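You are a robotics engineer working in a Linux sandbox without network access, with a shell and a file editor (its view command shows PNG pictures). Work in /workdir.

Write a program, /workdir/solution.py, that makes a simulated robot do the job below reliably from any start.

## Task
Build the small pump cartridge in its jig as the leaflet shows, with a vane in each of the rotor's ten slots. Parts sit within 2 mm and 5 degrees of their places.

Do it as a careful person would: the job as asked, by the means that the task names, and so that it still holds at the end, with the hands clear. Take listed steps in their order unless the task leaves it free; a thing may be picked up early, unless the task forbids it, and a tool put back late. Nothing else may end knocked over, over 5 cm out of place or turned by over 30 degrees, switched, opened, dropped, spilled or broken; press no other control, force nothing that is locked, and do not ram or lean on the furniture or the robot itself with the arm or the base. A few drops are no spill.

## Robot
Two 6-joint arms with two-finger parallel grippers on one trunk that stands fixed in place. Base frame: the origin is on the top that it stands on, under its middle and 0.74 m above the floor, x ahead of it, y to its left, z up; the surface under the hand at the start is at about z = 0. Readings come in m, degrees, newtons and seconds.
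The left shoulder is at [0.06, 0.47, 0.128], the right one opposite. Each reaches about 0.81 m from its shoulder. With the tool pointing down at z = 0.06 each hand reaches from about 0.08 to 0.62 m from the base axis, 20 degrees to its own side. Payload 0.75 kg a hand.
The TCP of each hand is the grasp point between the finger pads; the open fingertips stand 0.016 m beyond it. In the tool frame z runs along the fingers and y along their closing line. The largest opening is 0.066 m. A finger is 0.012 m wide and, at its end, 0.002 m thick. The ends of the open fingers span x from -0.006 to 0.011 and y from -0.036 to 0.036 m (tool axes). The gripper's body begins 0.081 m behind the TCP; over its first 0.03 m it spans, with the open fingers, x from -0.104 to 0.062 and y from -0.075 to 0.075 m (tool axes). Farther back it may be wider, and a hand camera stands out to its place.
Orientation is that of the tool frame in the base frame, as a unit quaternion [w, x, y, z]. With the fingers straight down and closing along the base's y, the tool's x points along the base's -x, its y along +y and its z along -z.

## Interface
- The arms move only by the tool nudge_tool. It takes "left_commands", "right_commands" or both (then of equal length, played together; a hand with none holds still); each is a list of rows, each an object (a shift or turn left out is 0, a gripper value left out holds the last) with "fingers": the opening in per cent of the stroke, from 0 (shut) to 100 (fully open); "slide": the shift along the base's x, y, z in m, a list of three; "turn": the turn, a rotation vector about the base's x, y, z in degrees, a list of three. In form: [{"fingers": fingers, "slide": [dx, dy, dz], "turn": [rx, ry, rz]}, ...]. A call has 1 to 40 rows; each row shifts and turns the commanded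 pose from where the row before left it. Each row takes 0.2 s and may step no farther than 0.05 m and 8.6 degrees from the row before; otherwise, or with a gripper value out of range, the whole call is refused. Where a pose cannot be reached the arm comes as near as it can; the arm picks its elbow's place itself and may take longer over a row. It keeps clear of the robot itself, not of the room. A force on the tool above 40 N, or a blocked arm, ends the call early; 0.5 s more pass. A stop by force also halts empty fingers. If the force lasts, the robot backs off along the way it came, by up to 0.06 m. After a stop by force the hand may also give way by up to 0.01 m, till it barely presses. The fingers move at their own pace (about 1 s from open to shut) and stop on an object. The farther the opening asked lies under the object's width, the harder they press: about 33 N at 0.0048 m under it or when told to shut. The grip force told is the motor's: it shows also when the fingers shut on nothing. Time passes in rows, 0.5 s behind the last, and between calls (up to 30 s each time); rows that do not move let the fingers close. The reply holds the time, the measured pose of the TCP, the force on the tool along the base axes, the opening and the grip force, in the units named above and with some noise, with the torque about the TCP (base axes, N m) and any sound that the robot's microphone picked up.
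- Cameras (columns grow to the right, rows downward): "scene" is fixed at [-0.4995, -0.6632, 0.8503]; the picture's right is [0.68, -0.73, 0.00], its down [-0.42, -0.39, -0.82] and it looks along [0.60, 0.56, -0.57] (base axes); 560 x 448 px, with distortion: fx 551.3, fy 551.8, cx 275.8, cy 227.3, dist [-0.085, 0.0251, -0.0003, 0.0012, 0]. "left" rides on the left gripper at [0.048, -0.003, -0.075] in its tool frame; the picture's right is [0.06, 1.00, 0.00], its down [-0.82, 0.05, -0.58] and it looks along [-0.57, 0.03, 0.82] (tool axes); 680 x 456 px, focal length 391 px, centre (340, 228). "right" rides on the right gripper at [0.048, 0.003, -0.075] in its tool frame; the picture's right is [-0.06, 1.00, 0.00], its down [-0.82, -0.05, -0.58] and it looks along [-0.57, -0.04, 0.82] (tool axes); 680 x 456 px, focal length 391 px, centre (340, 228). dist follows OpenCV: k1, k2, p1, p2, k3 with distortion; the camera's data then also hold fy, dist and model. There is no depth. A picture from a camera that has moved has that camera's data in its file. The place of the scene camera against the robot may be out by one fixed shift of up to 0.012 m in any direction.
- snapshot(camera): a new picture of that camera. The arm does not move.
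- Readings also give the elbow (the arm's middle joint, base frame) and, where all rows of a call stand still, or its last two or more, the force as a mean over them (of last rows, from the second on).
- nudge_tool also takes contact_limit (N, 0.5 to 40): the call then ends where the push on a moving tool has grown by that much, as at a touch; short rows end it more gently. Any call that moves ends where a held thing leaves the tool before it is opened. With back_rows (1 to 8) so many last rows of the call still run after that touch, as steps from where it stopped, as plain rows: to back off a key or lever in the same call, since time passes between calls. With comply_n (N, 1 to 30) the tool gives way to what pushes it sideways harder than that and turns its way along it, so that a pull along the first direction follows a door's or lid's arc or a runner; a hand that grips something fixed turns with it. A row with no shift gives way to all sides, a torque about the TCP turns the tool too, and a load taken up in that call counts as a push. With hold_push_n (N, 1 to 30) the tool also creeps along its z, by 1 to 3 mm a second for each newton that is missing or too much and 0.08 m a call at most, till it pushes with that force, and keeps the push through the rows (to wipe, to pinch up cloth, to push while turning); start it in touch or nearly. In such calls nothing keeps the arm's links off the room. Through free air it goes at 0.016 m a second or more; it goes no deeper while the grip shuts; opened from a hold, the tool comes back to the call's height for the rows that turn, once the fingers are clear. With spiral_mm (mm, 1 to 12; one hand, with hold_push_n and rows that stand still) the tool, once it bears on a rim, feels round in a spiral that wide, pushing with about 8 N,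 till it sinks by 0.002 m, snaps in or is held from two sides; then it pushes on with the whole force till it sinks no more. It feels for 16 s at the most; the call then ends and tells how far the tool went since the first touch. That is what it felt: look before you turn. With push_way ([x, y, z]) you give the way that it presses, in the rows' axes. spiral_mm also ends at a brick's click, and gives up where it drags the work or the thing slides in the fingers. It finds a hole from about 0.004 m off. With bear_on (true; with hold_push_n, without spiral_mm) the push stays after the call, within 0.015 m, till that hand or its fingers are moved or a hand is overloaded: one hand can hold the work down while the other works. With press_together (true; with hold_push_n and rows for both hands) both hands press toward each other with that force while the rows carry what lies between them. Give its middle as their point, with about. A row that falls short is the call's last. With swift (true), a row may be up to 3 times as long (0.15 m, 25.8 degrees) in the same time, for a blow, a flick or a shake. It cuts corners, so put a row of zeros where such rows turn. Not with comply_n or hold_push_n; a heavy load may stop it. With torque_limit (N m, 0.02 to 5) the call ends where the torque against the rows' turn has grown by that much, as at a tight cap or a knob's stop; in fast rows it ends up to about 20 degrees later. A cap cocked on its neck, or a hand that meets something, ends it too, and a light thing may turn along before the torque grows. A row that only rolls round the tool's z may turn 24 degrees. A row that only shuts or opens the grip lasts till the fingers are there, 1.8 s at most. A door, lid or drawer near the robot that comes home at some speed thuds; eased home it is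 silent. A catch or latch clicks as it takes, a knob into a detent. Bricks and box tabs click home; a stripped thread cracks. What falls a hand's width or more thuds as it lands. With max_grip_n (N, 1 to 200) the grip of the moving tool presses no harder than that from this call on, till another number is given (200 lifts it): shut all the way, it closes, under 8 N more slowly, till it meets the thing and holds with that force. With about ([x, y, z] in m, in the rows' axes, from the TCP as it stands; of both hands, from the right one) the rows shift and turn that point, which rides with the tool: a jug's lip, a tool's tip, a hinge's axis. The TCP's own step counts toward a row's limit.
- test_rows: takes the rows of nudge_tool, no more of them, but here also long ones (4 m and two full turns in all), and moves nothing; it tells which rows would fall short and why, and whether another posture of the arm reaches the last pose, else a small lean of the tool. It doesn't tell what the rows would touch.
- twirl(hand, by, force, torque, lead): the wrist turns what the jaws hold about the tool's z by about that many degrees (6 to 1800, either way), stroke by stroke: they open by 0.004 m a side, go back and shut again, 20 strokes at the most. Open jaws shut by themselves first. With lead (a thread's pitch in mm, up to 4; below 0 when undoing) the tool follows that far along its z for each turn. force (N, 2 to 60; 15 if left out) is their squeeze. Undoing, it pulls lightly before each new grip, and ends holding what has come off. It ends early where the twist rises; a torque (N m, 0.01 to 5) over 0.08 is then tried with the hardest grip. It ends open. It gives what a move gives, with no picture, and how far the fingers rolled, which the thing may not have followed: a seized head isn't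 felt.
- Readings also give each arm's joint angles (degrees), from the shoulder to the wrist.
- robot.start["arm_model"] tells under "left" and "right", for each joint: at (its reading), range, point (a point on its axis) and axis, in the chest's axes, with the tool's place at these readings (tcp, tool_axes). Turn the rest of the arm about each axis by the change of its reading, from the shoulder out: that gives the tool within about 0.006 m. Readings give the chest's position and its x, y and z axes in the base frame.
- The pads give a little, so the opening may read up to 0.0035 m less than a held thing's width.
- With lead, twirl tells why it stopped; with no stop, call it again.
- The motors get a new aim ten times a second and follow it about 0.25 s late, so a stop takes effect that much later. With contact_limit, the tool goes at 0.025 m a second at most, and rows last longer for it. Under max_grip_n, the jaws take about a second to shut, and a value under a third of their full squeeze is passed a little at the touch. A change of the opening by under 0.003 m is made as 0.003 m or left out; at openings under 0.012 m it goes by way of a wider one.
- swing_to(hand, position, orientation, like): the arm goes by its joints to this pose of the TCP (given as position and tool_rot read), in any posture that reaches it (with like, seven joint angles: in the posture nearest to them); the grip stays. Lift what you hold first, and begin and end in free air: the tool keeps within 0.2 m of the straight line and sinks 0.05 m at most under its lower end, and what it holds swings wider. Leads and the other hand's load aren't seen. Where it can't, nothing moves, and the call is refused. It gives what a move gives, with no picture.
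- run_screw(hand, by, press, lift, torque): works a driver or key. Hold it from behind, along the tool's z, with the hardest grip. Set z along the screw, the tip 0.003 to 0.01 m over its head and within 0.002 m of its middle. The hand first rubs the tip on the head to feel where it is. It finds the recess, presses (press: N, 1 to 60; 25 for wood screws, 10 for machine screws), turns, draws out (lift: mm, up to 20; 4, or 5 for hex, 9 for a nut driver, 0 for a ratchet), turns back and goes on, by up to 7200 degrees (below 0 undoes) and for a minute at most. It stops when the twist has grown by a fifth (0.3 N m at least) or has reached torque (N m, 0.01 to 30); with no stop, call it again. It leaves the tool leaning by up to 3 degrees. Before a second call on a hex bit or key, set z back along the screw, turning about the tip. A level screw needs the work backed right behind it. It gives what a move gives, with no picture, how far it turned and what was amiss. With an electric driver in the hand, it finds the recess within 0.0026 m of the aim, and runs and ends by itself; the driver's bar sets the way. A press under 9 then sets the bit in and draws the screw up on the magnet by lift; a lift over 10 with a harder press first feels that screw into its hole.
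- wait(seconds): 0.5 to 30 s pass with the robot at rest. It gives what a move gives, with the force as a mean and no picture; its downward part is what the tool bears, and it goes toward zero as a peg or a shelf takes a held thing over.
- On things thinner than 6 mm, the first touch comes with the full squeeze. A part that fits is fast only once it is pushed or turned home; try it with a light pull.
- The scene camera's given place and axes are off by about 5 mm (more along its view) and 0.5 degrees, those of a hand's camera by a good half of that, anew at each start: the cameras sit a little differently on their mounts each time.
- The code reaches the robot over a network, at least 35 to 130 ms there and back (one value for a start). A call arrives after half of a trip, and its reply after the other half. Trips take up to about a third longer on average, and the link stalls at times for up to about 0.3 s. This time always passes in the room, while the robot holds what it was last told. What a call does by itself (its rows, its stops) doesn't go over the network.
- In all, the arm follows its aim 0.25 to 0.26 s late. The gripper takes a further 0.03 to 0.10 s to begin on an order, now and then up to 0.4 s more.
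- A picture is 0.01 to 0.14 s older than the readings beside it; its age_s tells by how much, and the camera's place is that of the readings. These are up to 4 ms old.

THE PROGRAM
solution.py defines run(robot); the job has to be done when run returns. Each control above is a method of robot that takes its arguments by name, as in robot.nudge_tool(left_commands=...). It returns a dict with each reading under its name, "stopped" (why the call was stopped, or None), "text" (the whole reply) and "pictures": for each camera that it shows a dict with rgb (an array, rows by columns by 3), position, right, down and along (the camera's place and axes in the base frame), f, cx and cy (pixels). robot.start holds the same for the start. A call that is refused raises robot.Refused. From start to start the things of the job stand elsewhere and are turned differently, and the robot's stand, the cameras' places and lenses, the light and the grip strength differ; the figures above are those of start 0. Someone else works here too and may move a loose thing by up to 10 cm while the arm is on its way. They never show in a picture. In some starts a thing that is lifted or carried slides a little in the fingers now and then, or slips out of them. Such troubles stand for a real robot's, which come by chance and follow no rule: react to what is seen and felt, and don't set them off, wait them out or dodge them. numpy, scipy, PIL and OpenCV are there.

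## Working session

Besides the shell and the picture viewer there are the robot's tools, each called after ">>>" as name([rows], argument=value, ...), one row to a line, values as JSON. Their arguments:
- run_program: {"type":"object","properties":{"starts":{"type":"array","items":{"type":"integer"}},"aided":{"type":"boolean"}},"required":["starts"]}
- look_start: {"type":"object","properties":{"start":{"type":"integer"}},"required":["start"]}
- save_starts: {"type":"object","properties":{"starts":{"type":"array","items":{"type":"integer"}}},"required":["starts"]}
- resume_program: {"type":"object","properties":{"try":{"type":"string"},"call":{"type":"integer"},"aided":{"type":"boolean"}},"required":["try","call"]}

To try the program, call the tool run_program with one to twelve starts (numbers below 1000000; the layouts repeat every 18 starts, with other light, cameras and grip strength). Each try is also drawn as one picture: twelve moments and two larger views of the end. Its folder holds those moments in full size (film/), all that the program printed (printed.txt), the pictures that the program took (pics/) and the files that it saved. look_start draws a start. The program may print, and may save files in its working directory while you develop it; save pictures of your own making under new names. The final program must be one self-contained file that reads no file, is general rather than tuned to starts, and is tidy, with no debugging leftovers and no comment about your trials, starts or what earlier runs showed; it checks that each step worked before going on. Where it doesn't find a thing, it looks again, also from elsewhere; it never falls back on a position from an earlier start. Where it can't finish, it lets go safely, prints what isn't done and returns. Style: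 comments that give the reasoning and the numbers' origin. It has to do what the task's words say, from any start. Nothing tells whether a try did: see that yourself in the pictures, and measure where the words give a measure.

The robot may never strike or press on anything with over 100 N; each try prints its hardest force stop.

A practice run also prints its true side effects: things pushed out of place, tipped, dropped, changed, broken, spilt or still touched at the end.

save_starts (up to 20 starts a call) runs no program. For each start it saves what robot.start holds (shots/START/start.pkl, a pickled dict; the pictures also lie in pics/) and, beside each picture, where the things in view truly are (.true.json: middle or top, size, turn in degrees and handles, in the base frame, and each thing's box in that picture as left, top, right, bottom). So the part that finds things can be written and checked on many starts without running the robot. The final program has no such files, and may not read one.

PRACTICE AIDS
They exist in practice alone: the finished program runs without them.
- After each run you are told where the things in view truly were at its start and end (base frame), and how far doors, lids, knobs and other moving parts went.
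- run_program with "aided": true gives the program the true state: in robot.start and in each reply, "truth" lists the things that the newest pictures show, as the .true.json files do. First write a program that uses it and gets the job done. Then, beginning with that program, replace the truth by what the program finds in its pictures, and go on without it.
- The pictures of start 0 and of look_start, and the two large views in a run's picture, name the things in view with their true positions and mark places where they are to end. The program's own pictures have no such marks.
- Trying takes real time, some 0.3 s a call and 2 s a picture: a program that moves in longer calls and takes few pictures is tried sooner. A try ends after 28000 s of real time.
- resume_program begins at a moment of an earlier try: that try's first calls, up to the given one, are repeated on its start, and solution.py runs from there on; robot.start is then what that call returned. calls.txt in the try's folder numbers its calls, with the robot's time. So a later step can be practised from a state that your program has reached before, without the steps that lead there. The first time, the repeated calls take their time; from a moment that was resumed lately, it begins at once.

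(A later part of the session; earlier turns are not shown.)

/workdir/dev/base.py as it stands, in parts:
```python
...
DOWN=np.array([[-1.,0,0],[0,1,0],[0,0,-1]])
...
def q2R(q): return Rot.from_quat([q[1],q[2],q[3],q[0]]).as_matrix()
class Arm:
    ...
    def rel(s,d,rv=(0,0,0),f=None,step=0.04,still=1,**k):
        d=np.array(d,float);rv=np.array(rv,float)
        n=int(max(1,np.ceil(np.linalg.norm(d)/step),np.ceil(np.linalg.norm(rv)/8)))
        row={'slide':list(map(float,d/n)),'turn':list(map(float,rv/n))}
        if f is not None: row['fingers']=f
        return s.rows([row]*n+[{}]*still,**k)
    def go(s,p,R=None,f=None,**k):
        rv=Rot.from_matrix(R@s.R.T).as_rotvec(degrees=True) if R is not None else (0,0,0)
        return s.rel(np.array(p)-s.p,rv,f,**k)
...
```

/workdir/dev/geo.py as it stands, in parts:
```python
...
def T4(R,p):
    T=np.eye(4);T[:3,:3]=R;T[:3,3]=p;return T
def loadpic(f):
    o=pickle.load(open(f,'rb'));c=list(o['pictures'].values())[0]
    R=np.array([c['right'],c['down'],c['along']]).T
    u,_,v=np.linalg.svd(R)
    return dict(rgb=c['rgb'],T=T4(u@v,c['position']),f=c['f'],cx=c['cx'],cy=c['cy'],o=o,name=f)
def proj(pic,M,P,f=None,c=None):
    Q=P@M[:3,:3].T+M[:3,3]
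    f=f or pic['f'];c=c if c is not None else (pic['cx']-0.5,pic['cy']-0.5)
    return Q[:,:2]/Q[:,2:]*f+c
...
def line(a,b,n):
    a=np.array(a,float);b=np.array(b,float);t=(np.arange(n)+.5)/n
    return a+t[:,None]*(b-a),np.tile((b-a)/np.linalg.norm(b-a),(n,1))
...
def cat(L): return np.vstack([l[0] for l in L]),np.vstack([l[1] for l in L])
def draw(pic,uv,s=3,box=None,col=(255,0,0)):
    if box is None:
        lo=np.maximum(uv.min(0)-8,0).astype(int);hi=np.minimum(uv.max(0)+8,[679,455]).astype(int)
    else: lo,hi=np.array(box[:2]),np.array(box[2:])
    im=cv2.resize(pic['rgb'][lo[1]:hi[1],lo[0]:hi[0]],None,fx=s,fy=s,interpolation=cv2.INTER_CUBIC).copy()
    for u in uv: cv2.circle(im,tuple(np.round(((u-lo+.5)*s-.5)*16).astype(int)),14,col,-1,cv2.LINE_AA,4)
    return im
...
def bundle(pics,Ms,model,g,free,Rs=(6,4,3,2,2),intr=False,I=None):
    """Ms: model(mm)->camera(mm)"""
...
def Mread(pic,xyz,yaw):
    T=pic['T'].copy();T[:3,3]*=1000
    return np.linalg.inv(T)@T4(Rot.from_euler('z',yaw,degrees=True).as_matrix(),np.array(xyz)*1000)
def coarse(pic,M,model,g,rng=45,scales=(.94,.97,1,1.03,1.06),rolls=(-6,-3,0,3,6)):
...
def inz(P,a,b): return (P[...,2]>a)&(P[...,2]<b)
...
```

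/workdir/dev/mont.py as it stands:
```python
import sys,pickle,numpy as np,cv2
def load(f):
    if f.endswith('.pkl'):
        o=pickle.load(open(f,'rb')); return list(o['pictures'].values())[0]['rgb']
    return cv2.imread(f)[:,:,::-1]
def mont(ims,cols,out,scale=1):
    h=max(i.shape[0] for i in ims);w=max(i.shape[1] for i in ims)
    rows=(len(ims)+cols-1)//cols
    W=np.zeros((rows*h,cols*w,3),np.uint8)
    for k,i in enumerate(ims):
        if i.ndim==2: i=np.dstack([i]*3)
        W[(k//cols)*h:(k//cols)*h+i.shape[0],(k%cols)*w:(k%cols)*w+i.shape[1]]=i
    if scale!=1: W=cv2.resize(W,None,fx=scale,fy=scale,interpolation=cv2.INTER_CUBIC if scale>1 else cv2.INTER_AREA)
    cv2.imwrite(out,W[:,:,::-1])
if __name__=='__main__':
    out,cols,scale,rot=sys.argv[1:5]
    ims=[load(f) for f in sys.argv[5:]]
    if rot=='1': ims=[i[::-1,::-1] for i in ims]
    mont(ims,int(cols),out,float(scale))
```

View /workdir/pics/m1.png

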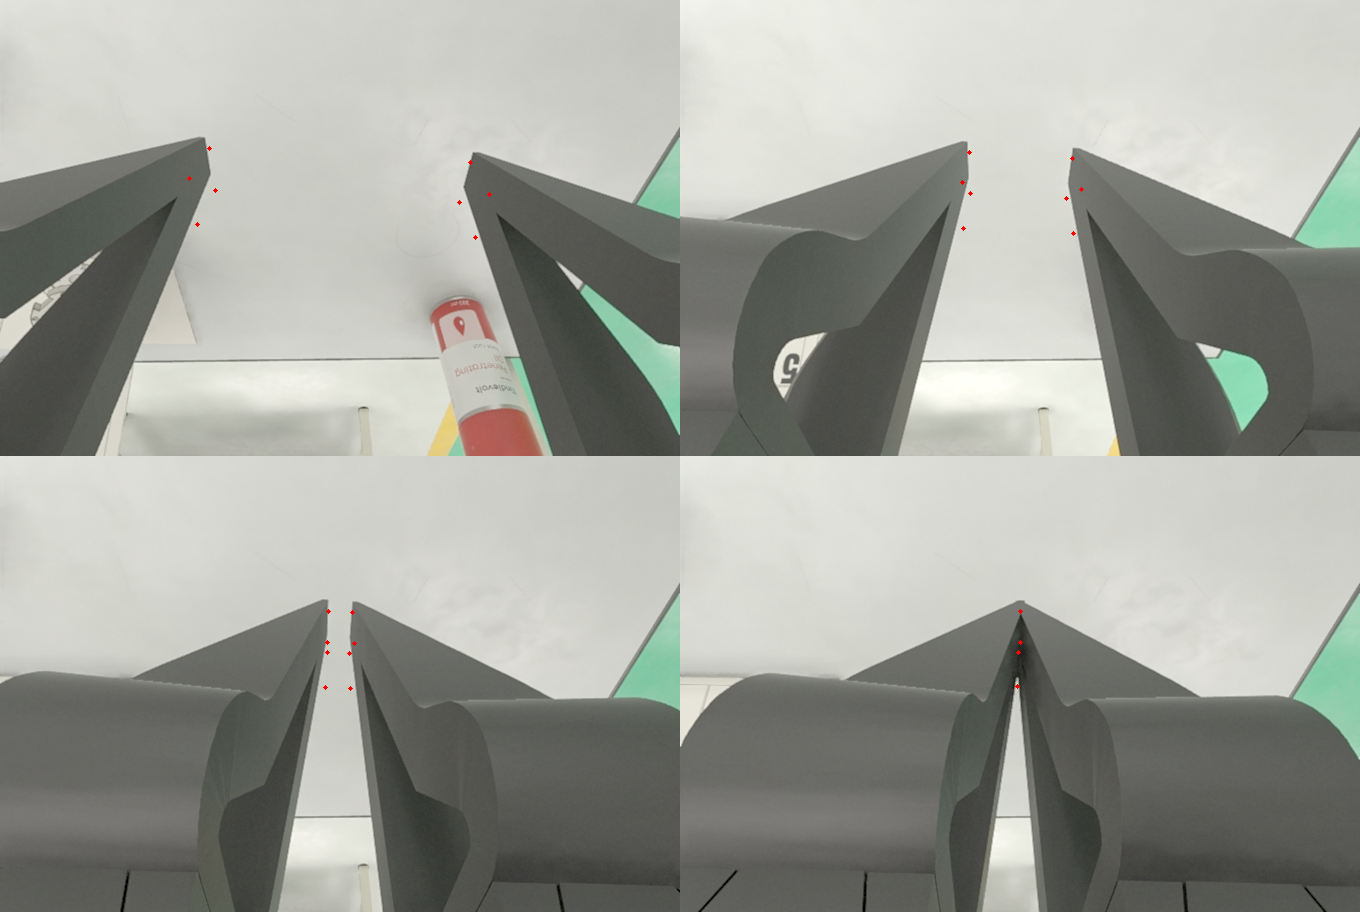

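```bash
cd /workdir/dev; cat > g4.py <<'EOF'
from geo import *
ims=[]
for st in range(18):
    d=pickle.load(open(f'../shots/{st}/start.pkl','rb'))
    for h in('left','right'):
        c=d['pictures'][h];q=d[h+'_tool_rot'];Tt=T4(Rot.from_quat([*q[1:],q[0]]).as_matrix(),np.array(d[h+'_position']))
        X=np.linalg.inv(Tt)@T4(np.array([c['right'],c['down'],c['along']]).T,c['position'])
        if st<5: print(st,h,np.round(X[:3,3]*1000,1),np.round(X[:3,2],3),np.round(X[:3,0],3),c['f'],c['cx'],c['cy'],c['age_s'])
        if st<12: ims.append(c['rgb'][100:260,150:530])
mont(ims,4,'../pics/m1.png',1)
EOF
python3 g4.py
```

```text
0 left [ 47.9  -3.  -75. ] [-0.573  0.034  0.819] [0.06  0.998 0.001] 390.9 340.0 228.0 0.013
0 right [ 47.6   2.8 -76. ] [-0.574 -0.038  0.818] [-0.062  0.998  0.003] 390.9 340.0 228.0 0.031
1 left [ 47.7  -3.  -75.4] [-0.575  0.033  0.818] [0.059 0.998 0.002] 390.9 340.0 228.0 0.099
1 right [ 47.4   2.4 -76.1] [-0.574 -0.034  0.818] [-0.061  0.998 -0.001] 390.9 340.0 228.0 0.108
2 left [ 47.5  -3.  -75.3] [-0.574  0.036  0.818] [ 0.06   0.998 -0.002] 390.9 340.0 228.0 0.04
2 right [ 47.2   3.2 -76.2] [-0.574 -0.033  0.818] [-0.06   0.998 -0.002] 390.9 340.0 228.0 0.045
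3 left [ 47.3  -2.9 -75.4] [-0.574  0.033  0.818] [0.06  0.998 0.001] 390.9 340.0 228.0 0.031
3 right [ 47.4   2.9 -76.3] [-0.573 -0.035  0.818] [-0.059  0.998  0.001] 390.9 340.0 228.0 0.034
4 left [ 47.8  -2.8 -75.3] [-0.575  0.035  0.818] [ 0.06   0.998 -0.001] 390.9 340.0 228.0 0.023
4 right [ 47.9   3.  -76.1] [-0.573 -0.035  0.819] [-0.06   0.998  0.   ] 390.9 340.0 228.0 0.024
```

View /workdir/pics/m1.png

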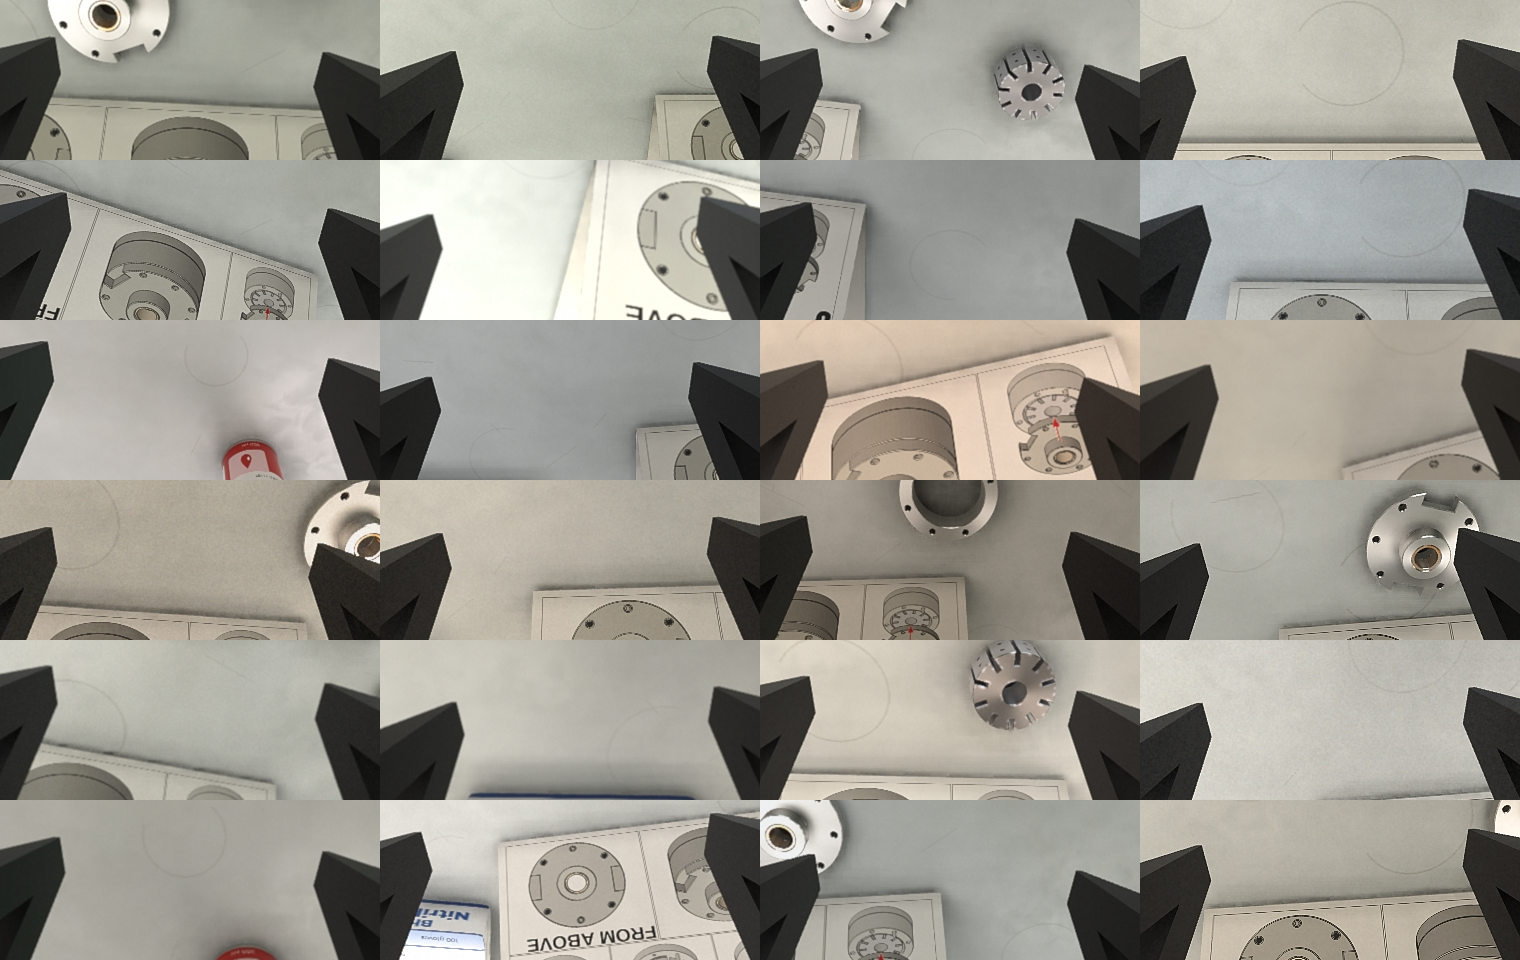

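```bash
cd /workdir/dev; cat > g5.py <<'EOF'
from geo import *
def nominal(h):
    s=1 if h=='left' else -1
    al=np.array([-.5738,.0345*s,.8183]);ri=np.array([.06*s,.9982,0]);al/=np.linalg.norm(al);ri-=al*(ri@al);ri/=np.linalg.norm(ri)
    return T4(np.array([ri,np.cross(al,ri),al]).T,[47.6,-2.9*s,-75.3 if s>0 else -76.1])
data=[]
for st in range(18):
    d=pickle.load(open(f'../shots/{st}/start.pkl','rb'))
    for h in('left','right'):
        c=d['pictures'][h];data.append(((st,h),dict(rgb=c['rgb'],f=c['f'],cx=340,cy=228),d[h+'_gripper_width']*1000))
for st in(0,17):
    for f in(70,40,20,10):
        p=loadpic(f'../runs/004_start{st}/finger{f}.pkl');data.append(((st,'left'),p,p['o']['read']['left_gripper_width']*1000))
for n,w in(('v2',13.5),):
    data.append(((0,'right'),loadpic(f'../runs/003_start0/{n}.pkl'),w))
keys=sorted(set(d[0] for d in data))
def corners(pic):
    g=cv2.GaussianBlur(pic['rgb'].astype(np.float32).mean(2),(0,0),.7);return g
G0=dict(xa=7.5,xb=-3.5,za=16,zb=16,y0=0.,ta=2,xc=-12,yc=3,xd=15,yd=22)
def model(g,w):
    L=[]
    for s in(1,-1):
        y=w/2+g['y0'];A=np.array([g['xa'],y,g['za']]);B=np.array([g['xb'],y,g['zb']]);C=np.array([g['xc'],y+g['yc'],-30]);A2=A+[0,g['ta'],0];D=np.array([g['xd'],y+g['yd'],-15])
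        for a,b,n,sg in((A+(B-A)*.15,B+(A-B)*.15,14,1),(B+(C-B)*.04,C,30,1),(A2+(D-A2)*.05,A2+(D-A2)*.8,24,-1),(A+[0,.5,0],A2-[0,.5,0],3,-1)):
            P,T=line(a*[1,s,1],b*[1,s,1],n);L.append((P,T*sg*s))
    return cat(L)
def find(pic,uv,nn,R):
    g=pic.setdefault('gg',np.log(corners(pic)+40));s=np.arange(-R-1,R+1.01,.5)
    X=(uv[:,None]+s[None,:,None]*nn[:,None]).astype(np.float32)
    g=corners(pic)
    v=cv2.remap(g,X[...,0],X[...,1],cv2.INTER_CUBIC,borderMode=cv2.BORDER_REPLICATE);d=v[:,2:]-v[:,:-2];s=s[1:-1]
    k=(d[:,1:-1]).argmax(1)+1;i=np.arange(len(k));a,b,c=d[i,k-1],d[i,k],d[i,k+1]
    return s[k]+.5*np.clip(.5*(a-c)/np.minimum(a-2*b+c,-1e-6),-.5,.5),b
X={k:np.zeros(6) for k in keys};g=dict(G0);free=list(G0)
def MM(k,x): 
    N=nominal(k[1]);N=T4(N[:3,:3]@Rot.from_rotvec(x[:3],degrees=True).as_matrix(),N[:3,3]+x[3:]);return np.linalg.inv(N)
for R in(30,20,12,8,5,3,2,2):
    obs=[]
    for k,pic,w in data:
        M=MM(k,X[k]);P,T=model(g,w);uv=proj(pic,M,P);t=proj(pic,M,P+.1*T)-uv;t/=np.linalg.norm(t,axis=1)[:,None];nn=np.c_[-t[:,1],t[:,0]]
        o,m=find(pic,uv,nn,R);ok=(m>8)&(uv>3).all(1)&(uv<[676,452]).all(1);obs.append((ok,(uv+o[:,None]*nn)[ok],nn[ok]));pic['uv']=uv[ok]
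    def res(x):
        g2=dict(zip(free,x[-len(free):]));xs=x[:-len(free)].reshape(-1,6);Ms={k:MM(k,v) for k,v in zip(keys,xs)}
        out=[((proj(pic,Ms[k],model(g2,w)[0][ok])-q)*nn).sum(1) for (k,pic,w),(ok,q,nn) in zip(data,obs)]
        r=np.concatenate(out);c=max(R/8,.4);r=np.sign(r)*c*np.sqrt(np.log1p((r/c)**2))
        return np.r_[r,(xs/[.2,.2,.2,1.6,1.6,1.6]).ravel()*.7,(x[-len(free):]-list(G0.values()))*.05]
    r=least_squares(res,np.r_[np.ravel([X[k] for k in keys]),[g[k] for k in free]],max_nfev=4)
    g=dict(zip(free,r.x[-len(free):]));X=dict(zip(keys,r.x[:-len(free)].reshape(-1,6)))
    print(R,np.median(abs(r.fun)),{k:round(float(v),2) for k,v in g.items()},flush=True)
A=np.array(list(X.values()));print(A.mean(0),A.std(0));print(X[(0,'left')],X[(17,'left')],X[(0,'right')])
mont([draw(p,p['uv'],1,(100,100,580,330)) for k,p,w in [data[i] for i in(0,5,9,13,37,39)]],3,'../pics/m1.png')
pickle.dump((g,X),open('finger.pkl','wb'))
EOF
time python3 g5.py
```

```text
30 0.3526750300440389 {'xa': 8.3, 'xb': -1.55, 'za': 15.4, 'zb': 14.73, 'y0': -0.05, 'ta': 2.33, 'xc': -17.1, 'yc': 4.42, 'xd': 14.89, 'yd': 10.43}
20 0.13256995899682567 {'xa': 8.44, 'xb': -1.52, 'za': 14.46, 'zb': 14.4, 'y0': -0.04, 'ta': 1.79, 'xc': -17.58, 'yc': 4.46, 'xd': 14.77, 'yd': 12.85}
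12 0.10712355203194318 {'xa': 8.47, 'xb': -1.53, 'za': 15.15, 'zb': 15.24, 'y0': -0.06, 'ta': 1.54, 'xc': -18.01, 'yc': 4.59, 'xd': 14.42, 'yd': 14.99}
8 0.10017708470738886 {'xa': 8.49, 'xb': -1.51, 'za': 15.2, 'zb': 15.27, 'y0': -0.06, 'ta': 1.54, 'xc': -17.97, 'yc': 4.59, 'xd': 14.37, 'yd': 15.33}
5 0.09949374639591772 {'xa': 8.49, 'xb': -1.51, 'za': 15.23, 'zb': 15.3, 'y0': -0.06, 'ta': 1.54, 'xc': -17.96, 'yc': 4.58, 'xd': 14.38, 'yd': 15.33}
3 0.0979878843272892 {'xa': 8.48, 'xb': -1.52, 'za': 15.25, 'zb': 15.32, 'y0': -0.05, 'ta': 1.54, 'xc': -17.93, 'yc': 4.56, 'xd': 14.38, 'yd': 15.35}
2 0.09772447265678003 {'xa': 8.48, 'xb': -1.52, 'za': 15.25, 'zb': 15.32, 'y0': -0.05, 'ta': 1.54, 'xc': -17.93, 'yc': 4.57, 'xd': 14.38, 'yd': 15.35}
2 0.09902636938758674 {'xa': 8.48, 'xb': -1.52, 'za': 15.26, 'zb': 15.32, 'y0': -0.05, 'ta': 1.55, 'xc': -17.93, 'yc': 4.56, 'xd': 14.39, 'yd': 15.33}
[-0.00995075  0.0182649   0.02695345  0.00132794 -0.20103825  0.00043705] [0.12295883 0.26417478 0.15717806 2.50837891 1.64695109 2.23604231]
[-0.23638688  0.00452011  0.1189915  -0.37415776  0.36123903  0.42214947] [-0.02496558  0.28642372  0.11154101 -1.2750484  -0.42546699 -0.10415112] [-0.20365877 -0.27251479 -0.00987185  1.22992324 -3.13426391 -2.95611267]
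real	1m10.885s
user	1m17.081s
sys	0m0.371s
```

View /workdir/pics/m1.png

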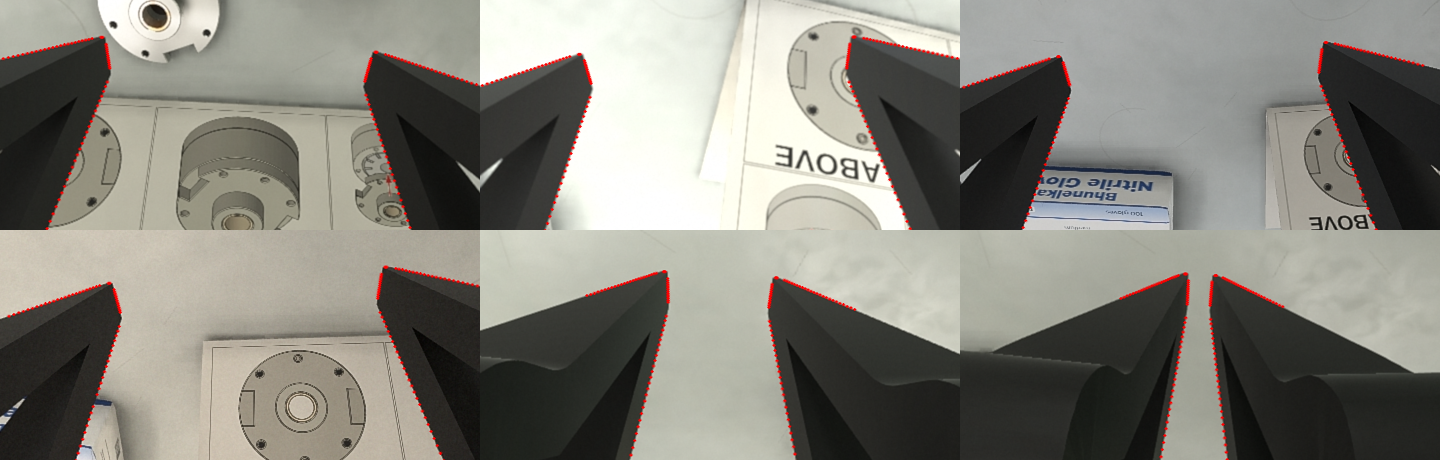

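```bash
cd /workdir/dev; cat > g6.py <<'EOF'
from geo import *
GB=dict(a=36,b=77,H=16,px=6.2,py=2.6,vx=5,vy=1.5,vz=38,sx=19,sy=30)
def block(g,eye):
    H=g['H'];L=[]
    for s in(1,-1):
        for z in(H,0): L+=[line([s*g['a'],-70,z],[s*g['a'],70,z],30),line([-30,s*g['b'],z],[30,s*g['b'],z],14)]
    for i in(-1,1):
        for j in range(-2,3):
            c=np.array([i*g['sx'],j*g['sy'],0])
            for s in(1,-1):
                L+=[line(c+[-5,s*g['py'],H],c+[5,s*g['py'],H],4),line(c+[s*g['px'],-2,H],c+[s*g['px'],2,H],2)]
                L+=[line(c+[-4,s*g['vy'],g['vz']],c+[4,s*g['vy'],g['vz']],4),line(c+[s*g['vx'],-1,g['vz']],c+[s*g['vx'],1,g['vz']],2)]
    def solid(P):
        x=abs(P[...,0]);y=abs(P[...,1])
        return (x<g['a']-.3)&(y<g['b']-.3)&inz(P,-1,H-.2)|(abs(x-19)<5)&(abs((y+15)%30-15)<1.5)&(y<70)&inz(P,0,37.8)
    return *cat(L),solid
pics=[];Ms=[]
for st,c,yaw in((0,[.193,-.118,0],19),(17,[.205,-.136,0],12)):
    for k in range(4):
        p=loadpic(f'../runs/004_start{st}/block{k}.pkl');M=Mread(p,c,yaw)
        M=coarse(p,M,block,GB,scales=(.96,1,1.04),rolls=(-4,-2,0,2,4))
        M,g,e,_=bundle([p],[M],block,GB,[],Rs=(10,6,4,3));pics.append(p);Ms+=M
        Tc=np.linalg.inv(M[0]);Tc=T4(Rot.from_euler('z',yaw,degrees=True).as_matrix(),np.array(c)*1000)@Tc;Tr=p['T']
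        print(round(e,2),np.round(Tc[:3,3]-Tr[:3,3]*1000,1),np.round(Rot.from_matrix(Tc[:3,:3]@Tr[:3,:3].T).as_rotvec(degrees=True),2))
Ms,g,e,I=bundle(pics,Ms,block,GB,[k for k in GB if k!='sy'],Rs=(4,3,2,2));print(e,{k:round(float(v),2) for k,v in g.items()})
mont([draw(p,p['uv'],2) for p in (pics[1],pics[6])],2,'../pics/m1.png')
EOF
time python3 g6.py
cd ..; cat >> dev/base.py <<'EOF'
def fk(m,q):
    T=np.eye(4)
    for a,p,ax,qq in zip(m['at'],m['point'],m['axis'],q):
        ax=np.array(ax,float)
        if not ax.any(): continue
        R=Rot.from_rotvec(ax/np.linalg.norm(ax)*(qq-a),degrees=True).as_matrix();S=np.eye(4);S[:3,:3]=R;S[:3,3]=p-R@p;T=T@S
    S=np.eye(4);u,_,v=np.linalg.svd(np.array(m['tool_axes']).T);S[:3,:3]=u@v;S[:3,3]=m['tcp'];return T@S
EOF
cat > dev/e4.py <<'EOF'
def run(robot):
    L=Arm(robot,'left');Rr=Arm(robot,'right');m=robot.start['arm_model']['left']
    Rr.go([0.25,-0.35,0.3],DOWN)
    log=[];cmd=[L.p,L.R]
    def to(p,R,still=2,n=None):
        d=p-cmd[0];rv=Rot.from_matrix(R@cmd[1].T).as_rotvec(degrees=True)
        L.rel(d,rv,still=still);cmd[:]=[p,R]
        log.append((p,R,{k:v for k,v in L.last.items() if k not in('pictures','text')}))
    for P in ([0.27,0.05,0.13],[0.27,0.25,0.11]):
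        to(np.array(P),DOWN);q0=np.array(L.last['left_joint angles']);T0=fk(m,q0)
        for j,st in((0,.2),(1,.2),(3,.3),(4,.5),(5,.5),(6,.5)):
            for k in [8,7,6,5,4,3,2,1,0,-1,-2,-3,-2,-1,0,1,2,3,0]:
                q=q0.copy();q[j]+=k*st;T=fk(m,q)
                to(np.array(P)+T[:3,3]-T0[:3,3],T[:3,:3]@T0[:3,:3].T@DOWN)
    pickle.dump((m,log),open('log.pkl','wb'))
EOF
cat dev/base.py dev/e4.py > solution.py
```

```text
0.32 [-1.6 -3.  -0.7] [-0.81 -2.72  2.37]
0.44 [-0.6 -2.6 -0.4] [-0.91 -2.01  2.51]
0.43 [ 3.1 -0.8  0.9] [-1.09 -1.94  2.46]
0.35 [5.4 4.6 3.5] [-1.   -1.64  2.37]
0.36 [-2.  -3.9  1.1] [-1.61 -1.89  3.64]
0.34 [-1.3 -2.3  2.4] [-1.49 -0.95  3.86]
0.39 [ 1.2 -4.1  3.5] [-1.81 -1.28  3.86]
0.32 [ 6.6 -1.4  6. ] [-2.29 -1.55  3.67]
0.1528476418679573 {'a': 35.94, 'b': 76.81, 'H': 15.15, 'px': 5.71, 'py': 2.49, 'vx': 4.61, 'vy': 1.27, 'vz': 37.03, 'sx': 19.01, 'sy': 30.0}
real	0m17.884s
user	0m20.253s
sys	0m0.160s
```

>>> run_program(starts=[0,5])

```text
start 0: the program ran to its end; ended at 270 s after 231 calls; force stops 0; side effects: none; picture: runs/005_start0/film.png
truly, at the start (base frame, m): slotted rotor middle [0.333, 0.179, 0.017], turned 109.0 degrees; small cam ring middle [0.122, 0.123, 0.017], turned 135.0 degrees; inlet cover middle [0.39, 0.047, 0.014], turned 22.0 degrees; small vane middle [0.156, -0.067, 0.021], turned 19.0 degrees; small vane middle [0.166, -0.096, 0.021], turned 19.0 degrees; small vane middle [0.175, -0.124, 0.021], turned 19.0 degrees; small vane middle [0.185, -0.152, 0.021], turned 19.0 degrees; small vane middle [0.195, -0.181, 0.021], turned 19.0 degrees; small vane middle [0.192, -0.055, 0.021], turned 19.0 degrees; small vane middle [0.201, -0.083, 0.021], turned 19.0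 degrees; small vane middle [0.211, -0.112, 0.021], turned 19.0 degrees; small vane middle [0.221, -0.14, 0.021], turned 19.0 degrees; small vane middle [0.231, -0.168, 0.021], turned 19.0 degrees; outlet plate middle [0.27, 0.05, 0.041], turned -90.0 degrees; leaflet middle [0.573, 0.087, 0.133], turned -91.0 degrees; vane block middle [0.193, -0.118, 0.008], turned -71.0 degrees
truly, at the end (base frame, m): slotted rotor middle [0.333, 0.179, 0.017], turned 109.0 degrees; small cam ring middle [0.122, 0.123, 0.017], turned 135.0 degrees; inlet cover middle [0.39, 0.047, 0.014], turned 22.0 degrees; small vane middle [0.156, -0.067, 0.021], turned 19.0 degrees; small vane middle [0.166, -0.096, 0.021], turned 19.0 degrees; small vane middle [0.175, -0.124, 0.021], turned 19.0 degrees; small vane middle [0.185, -0.152, 0.021], turned 19.0 degrees; small vane middle [0.195, -0.181, 0.021], turned 19.0 degrees; small vane middle [0.192, -0.055, 0.021], turned 19.0 degrees; small vane middle [0.201, -0.083, 0.021], turned 19.0 degrees; small vane middle [0.211, -0.112, 0.021], turned 19.0 degrees; small vane middle [0.221, -0.14, 0.021], turned 19.0 degrees; small vane middle [0.231, -0.168, 0.021], turned 19.0 degrees; outlet plate middle [0.27, 0.05, 0.041], turned -90.0 degrees; leaflet middle [0.573, 0.087, 0.133], turned -91.0 degrees; vane block middle [0.193, -0.118, 0.008], turned -71.0 degrees

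start 5: the program ran to its end; ended at 278 s after 231 calls; force stops 0; side effects: none; picture: runs/005_start5/film.png
truly, at the start (base frame, m): slotted rotor middle [0.04, 0.198, 0.017], turned -147.0 degrees; small cam ring middle [0.302, 0.461, 0.017], turned -63.0 degrees; inlet cover middle [0.293, 0.291, 0.014], turned 155.0 degrees; small vane middle [0.205, -0.033, 0.021], turned 23.0 degrees; small vane middle [0.216, -0.06, 0.021], turned 23.0 degrees; small vane middle [0.228, -0.088, 0.021], turned 23.0 degrees; small vane middle [0.24, -0.116, 0.021], turned 23.0 degrees; small vane middle [0.251, -0.143, 0.021], turned 23.0 degrees; small vane middle [0.24, -0.018, 0.021], turned 23.0 degrees; small vane middle [0.251, -0.045, 0.021], turned 23.0 degrees; small vane middle [0.263, -0.073, 0.021], turned 23.0 degrees; small vane middle [0.275, -0.101, 0.021], turned 23.0 degrees; small vane middle [0.286, -0.128, 0.021], turned 23.0 degrees; outlet plate middle [0.27, 0.15, 0.041], turned -90.0 degrees; vane block middle [0.245, -0.08, 0.008], turned -67.0 degrees; leaflet middle [0.535, 0.079, 0.133], turned -71.0 degrees
truly, at the end (base frame, m): slotted rotor middle [0.04, 0.198, 0.017], turned -147.0 degrees; small cam ring middle [0.302, 0.461, 0.017], turned -63.0 degrees; inlet cover middle [0.293, 0.291, 0.014], turned 155.0 degrees; small vane middle [0.205, -0.033, 0.021], turned 23.0 degrees; small vane middle [0.216, -0.06, 0.021], turned 23.0 degrees; small vane middle [0.228, -0.088, 0.021], turned 23.0 degrees; small vane middle [0.24, -0.116, 0.021], turned 23.0 degrees; small vane middle [0.251, -0.143, 0.021], turned 23.0 degrees; small vane middle [0.24, -0.018, 0.021], turned 23.0 degrees; small vane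 middle [0.251, -0.045, 0.021], turned 23.0 degrees; small vane middle [0.263, -0.073, 0.021], turned 23.0 degrees; small vane middle [0.275, -0.101, 0.021], turned 23.0 degrees; small vane middle [0.286, -0.128, 0.021], turned 23.0 degrees; outlet plate middle [0.27, 0.15, 0.041], turned -90.0 degrees; leaflet middle [0.535, 0.079, 0.133], turned -71.0 degrees; vane block middle [0.245, -0.08, 0.008], turned -67.0 degrees
```

View /workdir/pics/m1.png

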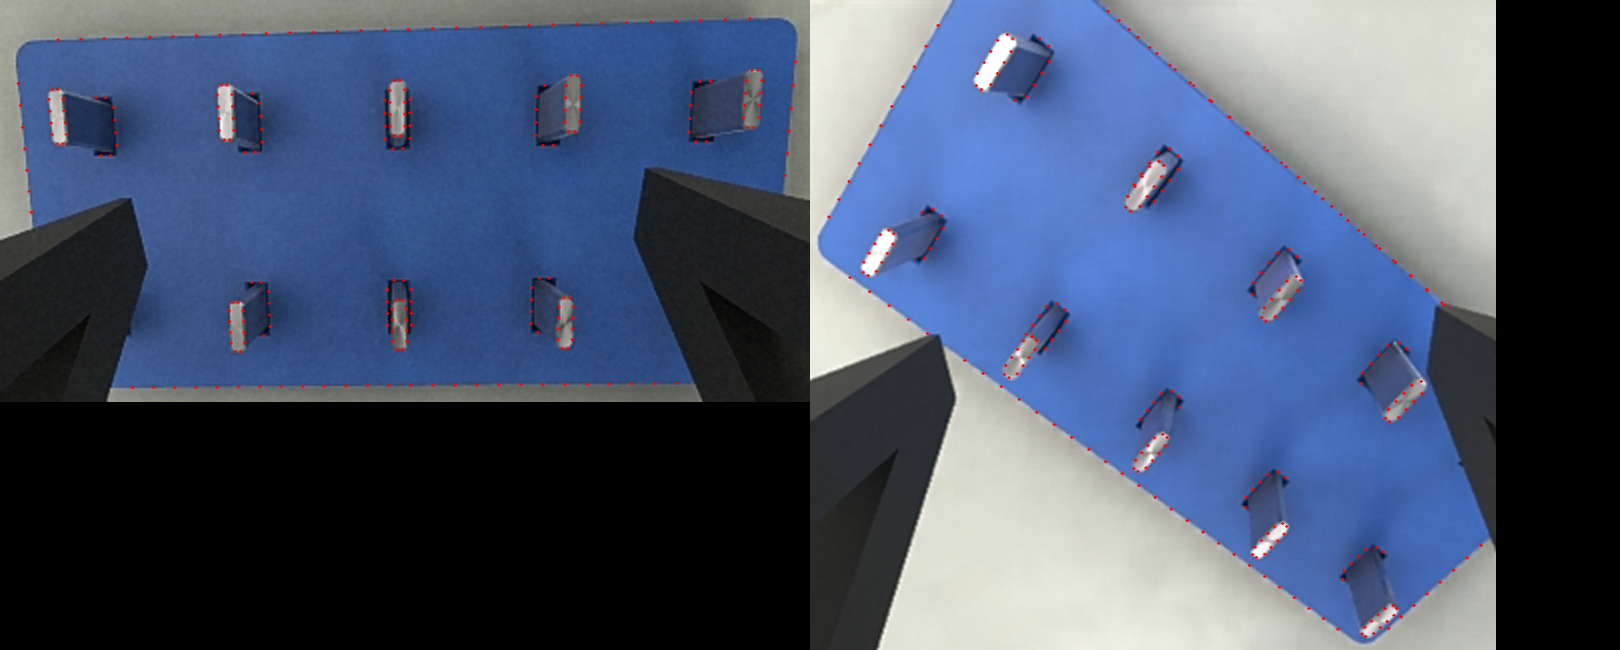

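```bash
cd /workdir/dev; cat > s1.py <<'EOF'
from base import *
np.set_printoptions(linewidth=200,suppress=True,precision=2)
A=[0,1,3,4,5,6]
def jac(m,q):
    T=fk(m,q);J=[]
    for j in A:
        d=np.array(q,float);d[j]+=.01;S=fk(m,d)
        J.append(np.r_[(S[:3,3]-T[:3,3])*1000,Rot.from_matrix(S[:3,:3]@T[:3,:3].T).as_rotvec(degrees=True)]/.01)
    return np.array(J).T
for st in(0,5):
    m,log=pickle.load(open(f'../runs/005_start{st}/log.pkl','rb'));E=[];Tq=[]
    for p,R,r in log:
        q=r['left_joint angles'];J=jac(m,q)
        e=np.r_[(p-r['left_position'])*1000,Rot.from_matrix(R@q2R(r['left_tool_rot']).T).as_rotvec(degrees=True)]
        E.append(np.linalg.solve(J,e));Js=J.copy();Js[:3]*=1e-3*57.3
        Tq.append(Js.T@np.r_[r['left_force'],r['left_wrist_torque']])
    E=np.array(E);Tq=np.array(Tq)
    for b in(0,115):
        for j in range(6):
            s=slice(b+1+19*j,b+20+19*j);print(st,j,E[s,j])
            if b==0 and st==0: print('  tq',Tq[s,j])
    print([np.polyfit(E[:,j],Tq[:,j],1).round(2) for j in range(6)],[np.std(np.polyval(np.polyfit(E[:,j],Tq[:,j],1),E[:,j])-Tq[:,j]).round(2) for j in range(6)])
EOF
python3 s1.py
```

```text
0 0 [-0.06 -0.28 -0.2  -0.35 -0.44 -0.32 -0.23 -0.18 -0.12 -0.27 -0.21 -0.41 -0.2   0.    0.01  0.17  0.12 -0.08 -0.19]
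  tq [-0.06 -0.1   0.28  0.33 -0.13  0.02  0.06 -0.28  0.26 -0.17  0.08 -0.17 -0.2  -0.29  0.07 -0.   -0.32 -0.08  0.36]
0 1 [ 0.8   0.6   0.41  0.2  -0.   -0.21 -0.35 -0.6  -0.74 -0.96 -0.67 -0.81 -0.58 -0.31 -0.02  0.16  0.43  0.65 -0.03]
  tq [-0.04  0.29  0.47  0.01  0.85  0.15  0.54  0.83  0.11  1.22  0.7   1.35  0.88  0.06 -0.64 -0.99 -0.72 -0.09 -0.2 ]
0 2 [-0.59 -0.88 -0.93 -0.78 -0.97 -1.18 -1.   -1.23 -0.78 -0.98 -0.82 -1.04 -0.66 -0.48 -0.27 -0.39 -0.29 -0.39 -1.18]
  tq [-1.58  1.79  1.99 -0.04  1.28  0.35  2.34  1.59  1.53  1.86  2.33  0.72  1.64 -1.34 -2.29 -0.08 -2.43 -1.31  1.95]
0 3 [ 0.41  0.28  0.04 -0.05 -0.03  0.09 -0.09  0.08  0.1  -0.14  0.25  0.01  0.35  0.33  0.47  0.24  0.22  0.15  0.05]
  tq [-0.24  0.01  0.17 -0.   -0.08  0.1   0.22  0.27  0.22  0.11  0.    0.06 -0.08 -0.01 -0.16 -0.11 -0.04 -0.19 -0.04]
0 4 [ 0.35 -0.17 -0.11 -0.2  -0.14 -0.32  0.04 -0.08 -0.01  0.3  -0.16  0.41  0.23  0.74  0.65  0.49  0.17  0.6  -0.09]
  tq [ 0.    0.05  0.62  0.74  0.31  0.16  0.25  0.31  0.05 -0.6   0.6  -1.06  0.   -1.68 -1.05  0.01 -0.74 -0.6  -0.04]
0 5 [ 0.14 -0.36 -0.36 -0.48 -0.43 -0.58 -0.37 -0.43 -0.54 -0.28 -0.39 -0.27 -0.15  0.14  0.27  0.07  0.34 -0.13 -0.3 ]
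  tq [-0.   -0.02  0.04 -0.03 -0.03  0.02 -0.03 -0.    0.05  0.01  0.02  0.05 -0.02  0.    0.03 -0.   -0.06 -0.02  0.01]
0 0 [0.36 0.14 0.2  0.05 0.12 0.16 0.02 0.03 0.06 0.12 0.14 0.15 0.35 0.3  0.24 0.26 0.42 0.42 0.02]
0 1 [ 1.27  1.01  0.8   0.63  0.43  0.4   0.23  0.08  0.24  0.05 -0.05  0.26  0.47  0.68  0.88  1.09  1.28  1.49  0.89]
0 2 [ 0.34 -0.02 -0.29 -0.5  -0.33 -0.45 -0.64 -0.48 -0.39 -0.6  -0.46 -0.5  -0.23  0.04  0.    0.26  0.32  0.39 -0.43]
0 3 [ 0.29 -0.3  -0.35 -0.32 -0.38 -0.44 -0.06 -0.2  -0.26 -0.32 -0.29 -0.35  0.15 -0.06 -0.08  0.06  0.12  0.1  -0.35]
0 4 [-0.49 -1.01 -0.84 -0.95 -0.85 -0.98 -1.04 -0.43 -0.85 -0.75 -0.71 -0.72 -0.3  -0.6  -0.26 -0.31 -0.05 -0.01 -0.54]
0 5 [ 0.14 -0.37 -0.15 -0.3  -0.35 -0.16 -0.31 -0.37 -0.3  -0.45 -0.53 -0.14  0.13  0.16  0.2   0.36 -0.06  0.21 -0.24]
[array([0.03, 0.  ]), array([-0.42,  0.39]), array([-1.19, -0.38]), array([-0., -0.]), array([-0.06, -0.02]), array([-0.02, -0.  ])] [np.float64(0.22), np.float64(0.47), np.float64(1.01), np.float64(0.11), np.float64(0.61), np.float64(0.02)]
5 0 [-0.12 -0.27 -0.32 -0.28 -0.37 -0.33 -0.28 -0.35 -0.4  -0.31 -0.32 -0.22 -0.02  0.1   0.06  0.07  0.05  0.02 -0.25]
5 1 [ 0.77  0.56  0.35  0.15 -0.06 -0.2  -0.42 -0.67 -0.8  -0.95 -0.9  -0.61 -0.42 -0.16 -0.02  0.18  0.44  0.63  0.08]
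5 2 [-0.63 -0.92 -0.73 -1.01 -1.   -1.24 -1.22 -1.22 -0.85 -1.19 -0.92 -0.85 -0.75 -0.48 -0.37 -0.48 -0.57 -0.4  -0.9 ]
5 3 [ 0.21  0.02 -0.01  0.16 -0.18  0.1  -0.2  -0.02 -0.   -0.14 -0.12  0.01  0.3   0.18  0.05  0.55  0.48  0.41 -0.  ]
5 4 [ 0.73  0.07  0.32 -0.02  0.21 -0.07  0.23 -0.07  0.26  0.1   0.23 -0.31  0.3   0.83  0.77  0.39  0.59  0.51 -0.02]
5 5 [ 0.01 -0.14 -0.41 -0.45 -0.15 -0.42 -0.57  0.03 -0.08 -0.14 -0.4  -0.09  0.18  0.34  0.38  0.31  0.2   0.24 -0.16]
5 0 [ 0.02 -0.18 -0.18 -0.18 -0.15 -0.11  0.15  0.1   0.06  0.1  -0.1  -0.16  0.04  0.2   0.38  0.57  0.33  0.16  0.25]
5 1 [ 1.46  1.22  0.97  0.75  0.58  0.4   0.2   0.24  0.18  0.17 -0.02  0.11  0.32  0.56  0.77  0.97  1.18  1.15  0.55]
5 2 [ 0.28 -0.   -0.29 -0.59 -0.57 -0.62 -0.49 -0.42 -0.55 -0.52 -0.45 -0.59 -0.24  0.04  0.02 -0.    0.03  0.08 -0.55]
5 3 [-0.07 -0.48 -0.36 -0.59 -0.38 -0.44 -0.59 -0.2  -0.62 -0.5  -0.56 -0.62 -0.29 -0.06 -0.08 -0.2  -0.23 -0.26 -0.26]
5 4 [-0.18 -0.61 -0.95 -0.62 -0.9  -0.4  -0.59 -0.64 -0.96 -0.52 -0.67 -0.77 -0.27 -0.36  0.17  0.09 -0.17 -0.31 -0.67]
5 5 [ 0.19  0.   -0.15  0.15  0.11 -0.15 -0.06  0.01 -0.04  0.16  0.09 -0.07  0.43  0.59  0.5   0.67  0.37  0.63 -0.19]
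[array([-0.1 ,  0.03]), array([-0.36,  0.24]), array([-0.85, -0.47]), array([-0.04,  0.01]), array([-0.28, -0.15]), array([-0., -0.])] [np.float64(0.21), np.float64(0.5), np.float64(1.09), np.float64(0.1), np.float64(0.62), np.float64(0.02)]
```

```bash
cd /workdir/dev; python3 -c "
from base import *
np.set_printoptions(linewidth=200,suppress=True,precision=2)
m,log=pickle.load(open('../runs/005_start0/log.pkl','rb'))
for p,R,r in log[0:42]+log[113:118]: print(r['time_s'],(p*1000).round(1),(np.array(r['left_position'])-p)*1000,r['left_joint angles'],r['left_force'])
"
```

```text
3.5 [270.  50. 130.] [-2.   2.1  4.8] [63.6, 22.4, 0.0, 76.8, -0.2, 80.5, 63.3] [0.0, -1.3, 3.7]
4.7 [258.3  44.4 130. ] [-1.26  2.05  3.5 ] [65.1, 22.4, 0.0, 77.0, -0.1, 80.1, 63.6] [0.0, 0.2, 2.6]
5.8 [259.7  45.  130. ] [-2.93  1.46  3.  ] [65.1, 22.5, 0.0, 77.0, -0.1, 80.1, 63.6] [-1.8, 4.4, -0.4]
7.0 [261.2  45.7 130. ] [-2.21  1.77  2.5 ] [64.8, 22.6, 0.0, 77.0, -0.1, 80.1, 63.4] [-3.1, 5.2, 0.3]
8.1 [262.7  46.4 130. ] [-2.88  1.47  2.2 ] [64.8, 22.6, 0.0, 77.0, -0.3, 80.1, 63.6] [-2.0, 2.5, 0.5]
9.3 [264.1  47.1 130. ] [-3.05  0.96  2.5 ] [64.6, 22.6, 0.0, 77.0, -0.3, 80.1, 63.6] [-1.1, 3.0, 0.5]
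10.4 [265.6  47.8 130. ] [-2.62  1.56  2.4 ] [64.4, 22.6, 0.0, 77.0, -0.3, 80.1, 63.6] [-0.5, 0.9, 0.9]
11.6 [267.1  48.6 130. ] [-1.98  1.34  2.2 ] [64.0, 22.6, 0.0, 77.0, -0.2, 80.1, 63.6] [0.3, -0.7, 1.9]
12.9 [268.5  49.3 130. ] [-1.64  1.62  1.9 ] [63.8, 22.7, 0.0, 77.0, -0.2, 80.1, 63.6] [0.3, 0.7, 1.6]
14.1 [270.  50. 130.] [-1.1  1.7  1.9] [63.5, 22.7, 0.0, 77.0, -0.1, 80.1, 63.3] [-0.5, -0.2, 1.4]
15.2 [271.5  50.7 130. ] [-2.06  1.27  1.8 ] [63.5, 22.7, 0.0, 77.0, -0.3, 80.0, 63.6] [-1.3, 3.5, -0.8]
16.4 [272.9  51.5 130. ] [-1.41  1.84  1.8 ] [63.2, 22.7, 0.0, 76.9, -0.3, 80.1, 63.6] [-1.8, 3.1, -0.9]
17.5 [274.4  52.2 130. ] [-2.86  1.1   1.8 ] [63.2, 22.7, 0.0, 76.9, -0.3, 80.1, 63.6] [-1.1, 3.0, -0.6]
18.7 [272.9  51.5 130. ] [-1.31  1.84  1.7 ] [63.2, 22.7, 0.0, 76.9, -0.3, 80.1, 63.6] [-0.8, 2.6, -0.6]
19.9 [271.5  50.7 130. ] [0.14 2.57 1.7 ] [63.2, 22.7, 0.0, 76.9, -0.3, 80.1, 63.6] [-1.1, 3.6, -0.7]
21.0 [270.  50. 130.] [0.3 2.3 1.8] [63.4, 22.7, 0.0, 76.9, -0.3, 80.1, 63.8] [-2.5, 4.7, -0.6]
22.2 [268.5  49.3 130. ] [0.46 3.42 1.7 ] [63.4, 22.8, 0.0, 76.9, 0.0, 80.4, 63.5] [-3.6, 7.1, -0.9]
23.3 [267.1  48.6 130. ] [0.12 3.24 1.6 ] [63.7, 22.8, 0.0, 76.8, 0.0, 80.4, 63.5] [-2.9, 7.5, -2.1]
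24.5 [265.6  47.8 130. ] [-0.92  2.46  1.7 ] [64.1, 22.8, 0.0, 76.8, -0.2, 80.4, 63.5] [-2.9, 6.2, -2.2]
25.6 [270.  50. 130.] [-2.   1.8  1.6] [63.6, 22.8, 0.0, 76.8, -0.1, 80.4, 63.5] [-2.6, 3.6, 0.3]
26.8 [270.  50. 117.] [-1.81  1.71  3.63] [63.6, 24.2, 0.0, 76.8, 0.0, 80.4, 63.5] [-2.2, 4.0, 0.0]
27.9 [270.   50.  118.6] [-1.41  1.93  1.9 ] [63.6, 24.2, 0.0, 76.8, -0.2, 80.4, 63.5] [-0.7, 3.1, -0.8]
29.1 [270.   50.  120.2] [-1.42  2.04  0.27] [63.6, 24.2, 0.0, 76.7, -0.2, 80.4, 63.5] [-2.3, 3.7, -1.5]
30.2 [270.   50.  121.9] [-1.32  1.65 -1.36] [63.6, 24.2, 0.0, 76.7, -0.2, 80.3, 63.5] [1.8, -1.0, 0.5]
31.4 [270.   50.  123.5] [-1.32  1.65 -2.98] [63.6, 24.2, 0.0, 76.7, -0.2, 80.3, 63.5] [-1.6, 2.4, -2.0]
32.6 [270.   50.  125.1] [-1.52  2.14 -4.51] [63.6, 24.2, 0.0, 76.7, -0.2, 80.5, 63.5] [3.2, -3.2, 0.1]
33.7 [270.   50.  126.7] [-1.52  2.03 -5.94] [63.6, 24.2, 0.0, 76.7, -0.2, 80.4, 63.5] [1.1, -3.1, -1.1]
34.9 [270.   50.  128.4] [-1.31  1.82 -7.27] [63.6, 24.2, 0.0, 76.7, -0.2, 80.5, 63.5] [1.3, -3.8, -1.8]
36.0 [270.  50. 130.] [-0.8  1.7 -8.3] [63.6, 24.1, 0.0, 76.7, -0.3, 80.3, 63.5] [4.6, -8.5, 0.2]
37.2 [270.   50.  131.6] [-0.79  1.58 -9.63] [63.6, 24.1, 0.0, 76.7, -0.3, 80.3, 63.5] [1.9, -3.5, -2.9]
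38.4 [270.   50.1 133.3] [-1.07  1.05 -7.56] [63.6, 23.6, 0.0, 76.7, -0.1, 80.3, 63.5] [2.6, -7.3, -1.7]
39.5 [270.   50.1 134.9] [-1.56  1.71 -8.89] [63.6, 23.6, 0.0, 76.7, -0.1, 80.5, 63.5] [1.0, -2.4, -3.4]
40.7 [270.   50.1 133.3] [-1.47  1.65 -6.86] [63.6, 23.6, 0.0, 76.7, -0.1, 80.5, 63.5] [2.4, -3.9, -1.8]
41.8 [270.   50.  131.6] [-1.39  1.58 -5.03] [63.6, 23.5, 0.0, 76.7, -0.1, 80.4, 63.5] [3.4, -6.0, 0.4]
43.0 [270.  50. 130.] [-1.1  1.2 -3.4] [63.6, 23.5, 0.0, 76.7, -0.1, 80.2, 63.5] [3.0, -6.8, 1.5]
44.1 [270.   50.  128.4] [-1.21  1.52 -2.07] [63.6, 23.5, 0.0, 76.8, -0.1, 80.2, 63.5] [3.2, -7.4, 2.6]
45.3 [270.   50.  126.7] [-0.52  1.43 -0.44] [63.5, 23.5, 0.0, 76.8, -0.3, 80.0, 63.5] [0.0, -1.1, 1.2]
46.4 [270.   50.  125.1] [-0.62  1.54  1.09] [63.6, 23.5, 0.0, 76.8, -0.3, 80.0, 63.6] [1.6, -0.4, 0.2]
47.6 [270.  50. 130.] [-1.   1.5 -3.8] [63.6, 23.5, 0.0, 76.8, -0.2, 80.1, 63.6] [1.4, -5.8, 1.0]
48.8 [265.3  59.5 117.8] [-0.17  1.58 -3.67] [63.5, 23.4, 0.0, 79.2, -0.2, 80.0, 63.5] [2.5, -5.3, -0.1]
49.9 [265.9  58.3 119.3] [-1.48  3.49 -4.97] [63.5, 23.4, 0.0, 79.2, -0.2, 80.3, 63.5] [-1.4, 3.6, -3.6]
51.1 [266.5  57.1 120.8] [-1.58  4.   -5.39] [63.5, 23.4, 0.0, 79.0, -0.2, 80.3, 63.5] [-1.6, 4.2, -3.1]
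134.5 [270.  50. 130.] [-1.   2.3 -1. ] [63.5, 23.1, 0.0, 76.8, -0.2, 80.4, 65.0] [-1.6, 4.8, -1.9]
135.7 [270.  50. 130.] [-0.6  1.7 -1. ] [63.5, 23.1, 0.0, 76.8, -0.1, 80.1, 63.7] [1.5, -4.7, 2.0]
137.8 [270. 250. 110.] [-0.6  1.   1.8] [46.2, -5.8, 0.0, 119.6, 0.3, 66.3, 46.0] [4.0, -4.6, 0.6]
139.0 [263.8 244.2 110. ] [-0.29  1.85  1.6 ] [47.6, -5.9, 0.0, 119.7, 0.2, 66.3, 46.0] [1.3, -1.3, -2.3]
140.1 [264.6 245.  110. ] [-1.18  1.14  1.7 ] [47.6, -5.9, 0.0, 119.7, 0.2, 66.3, 46.0] [1.4, -1.5, -1.4]
```

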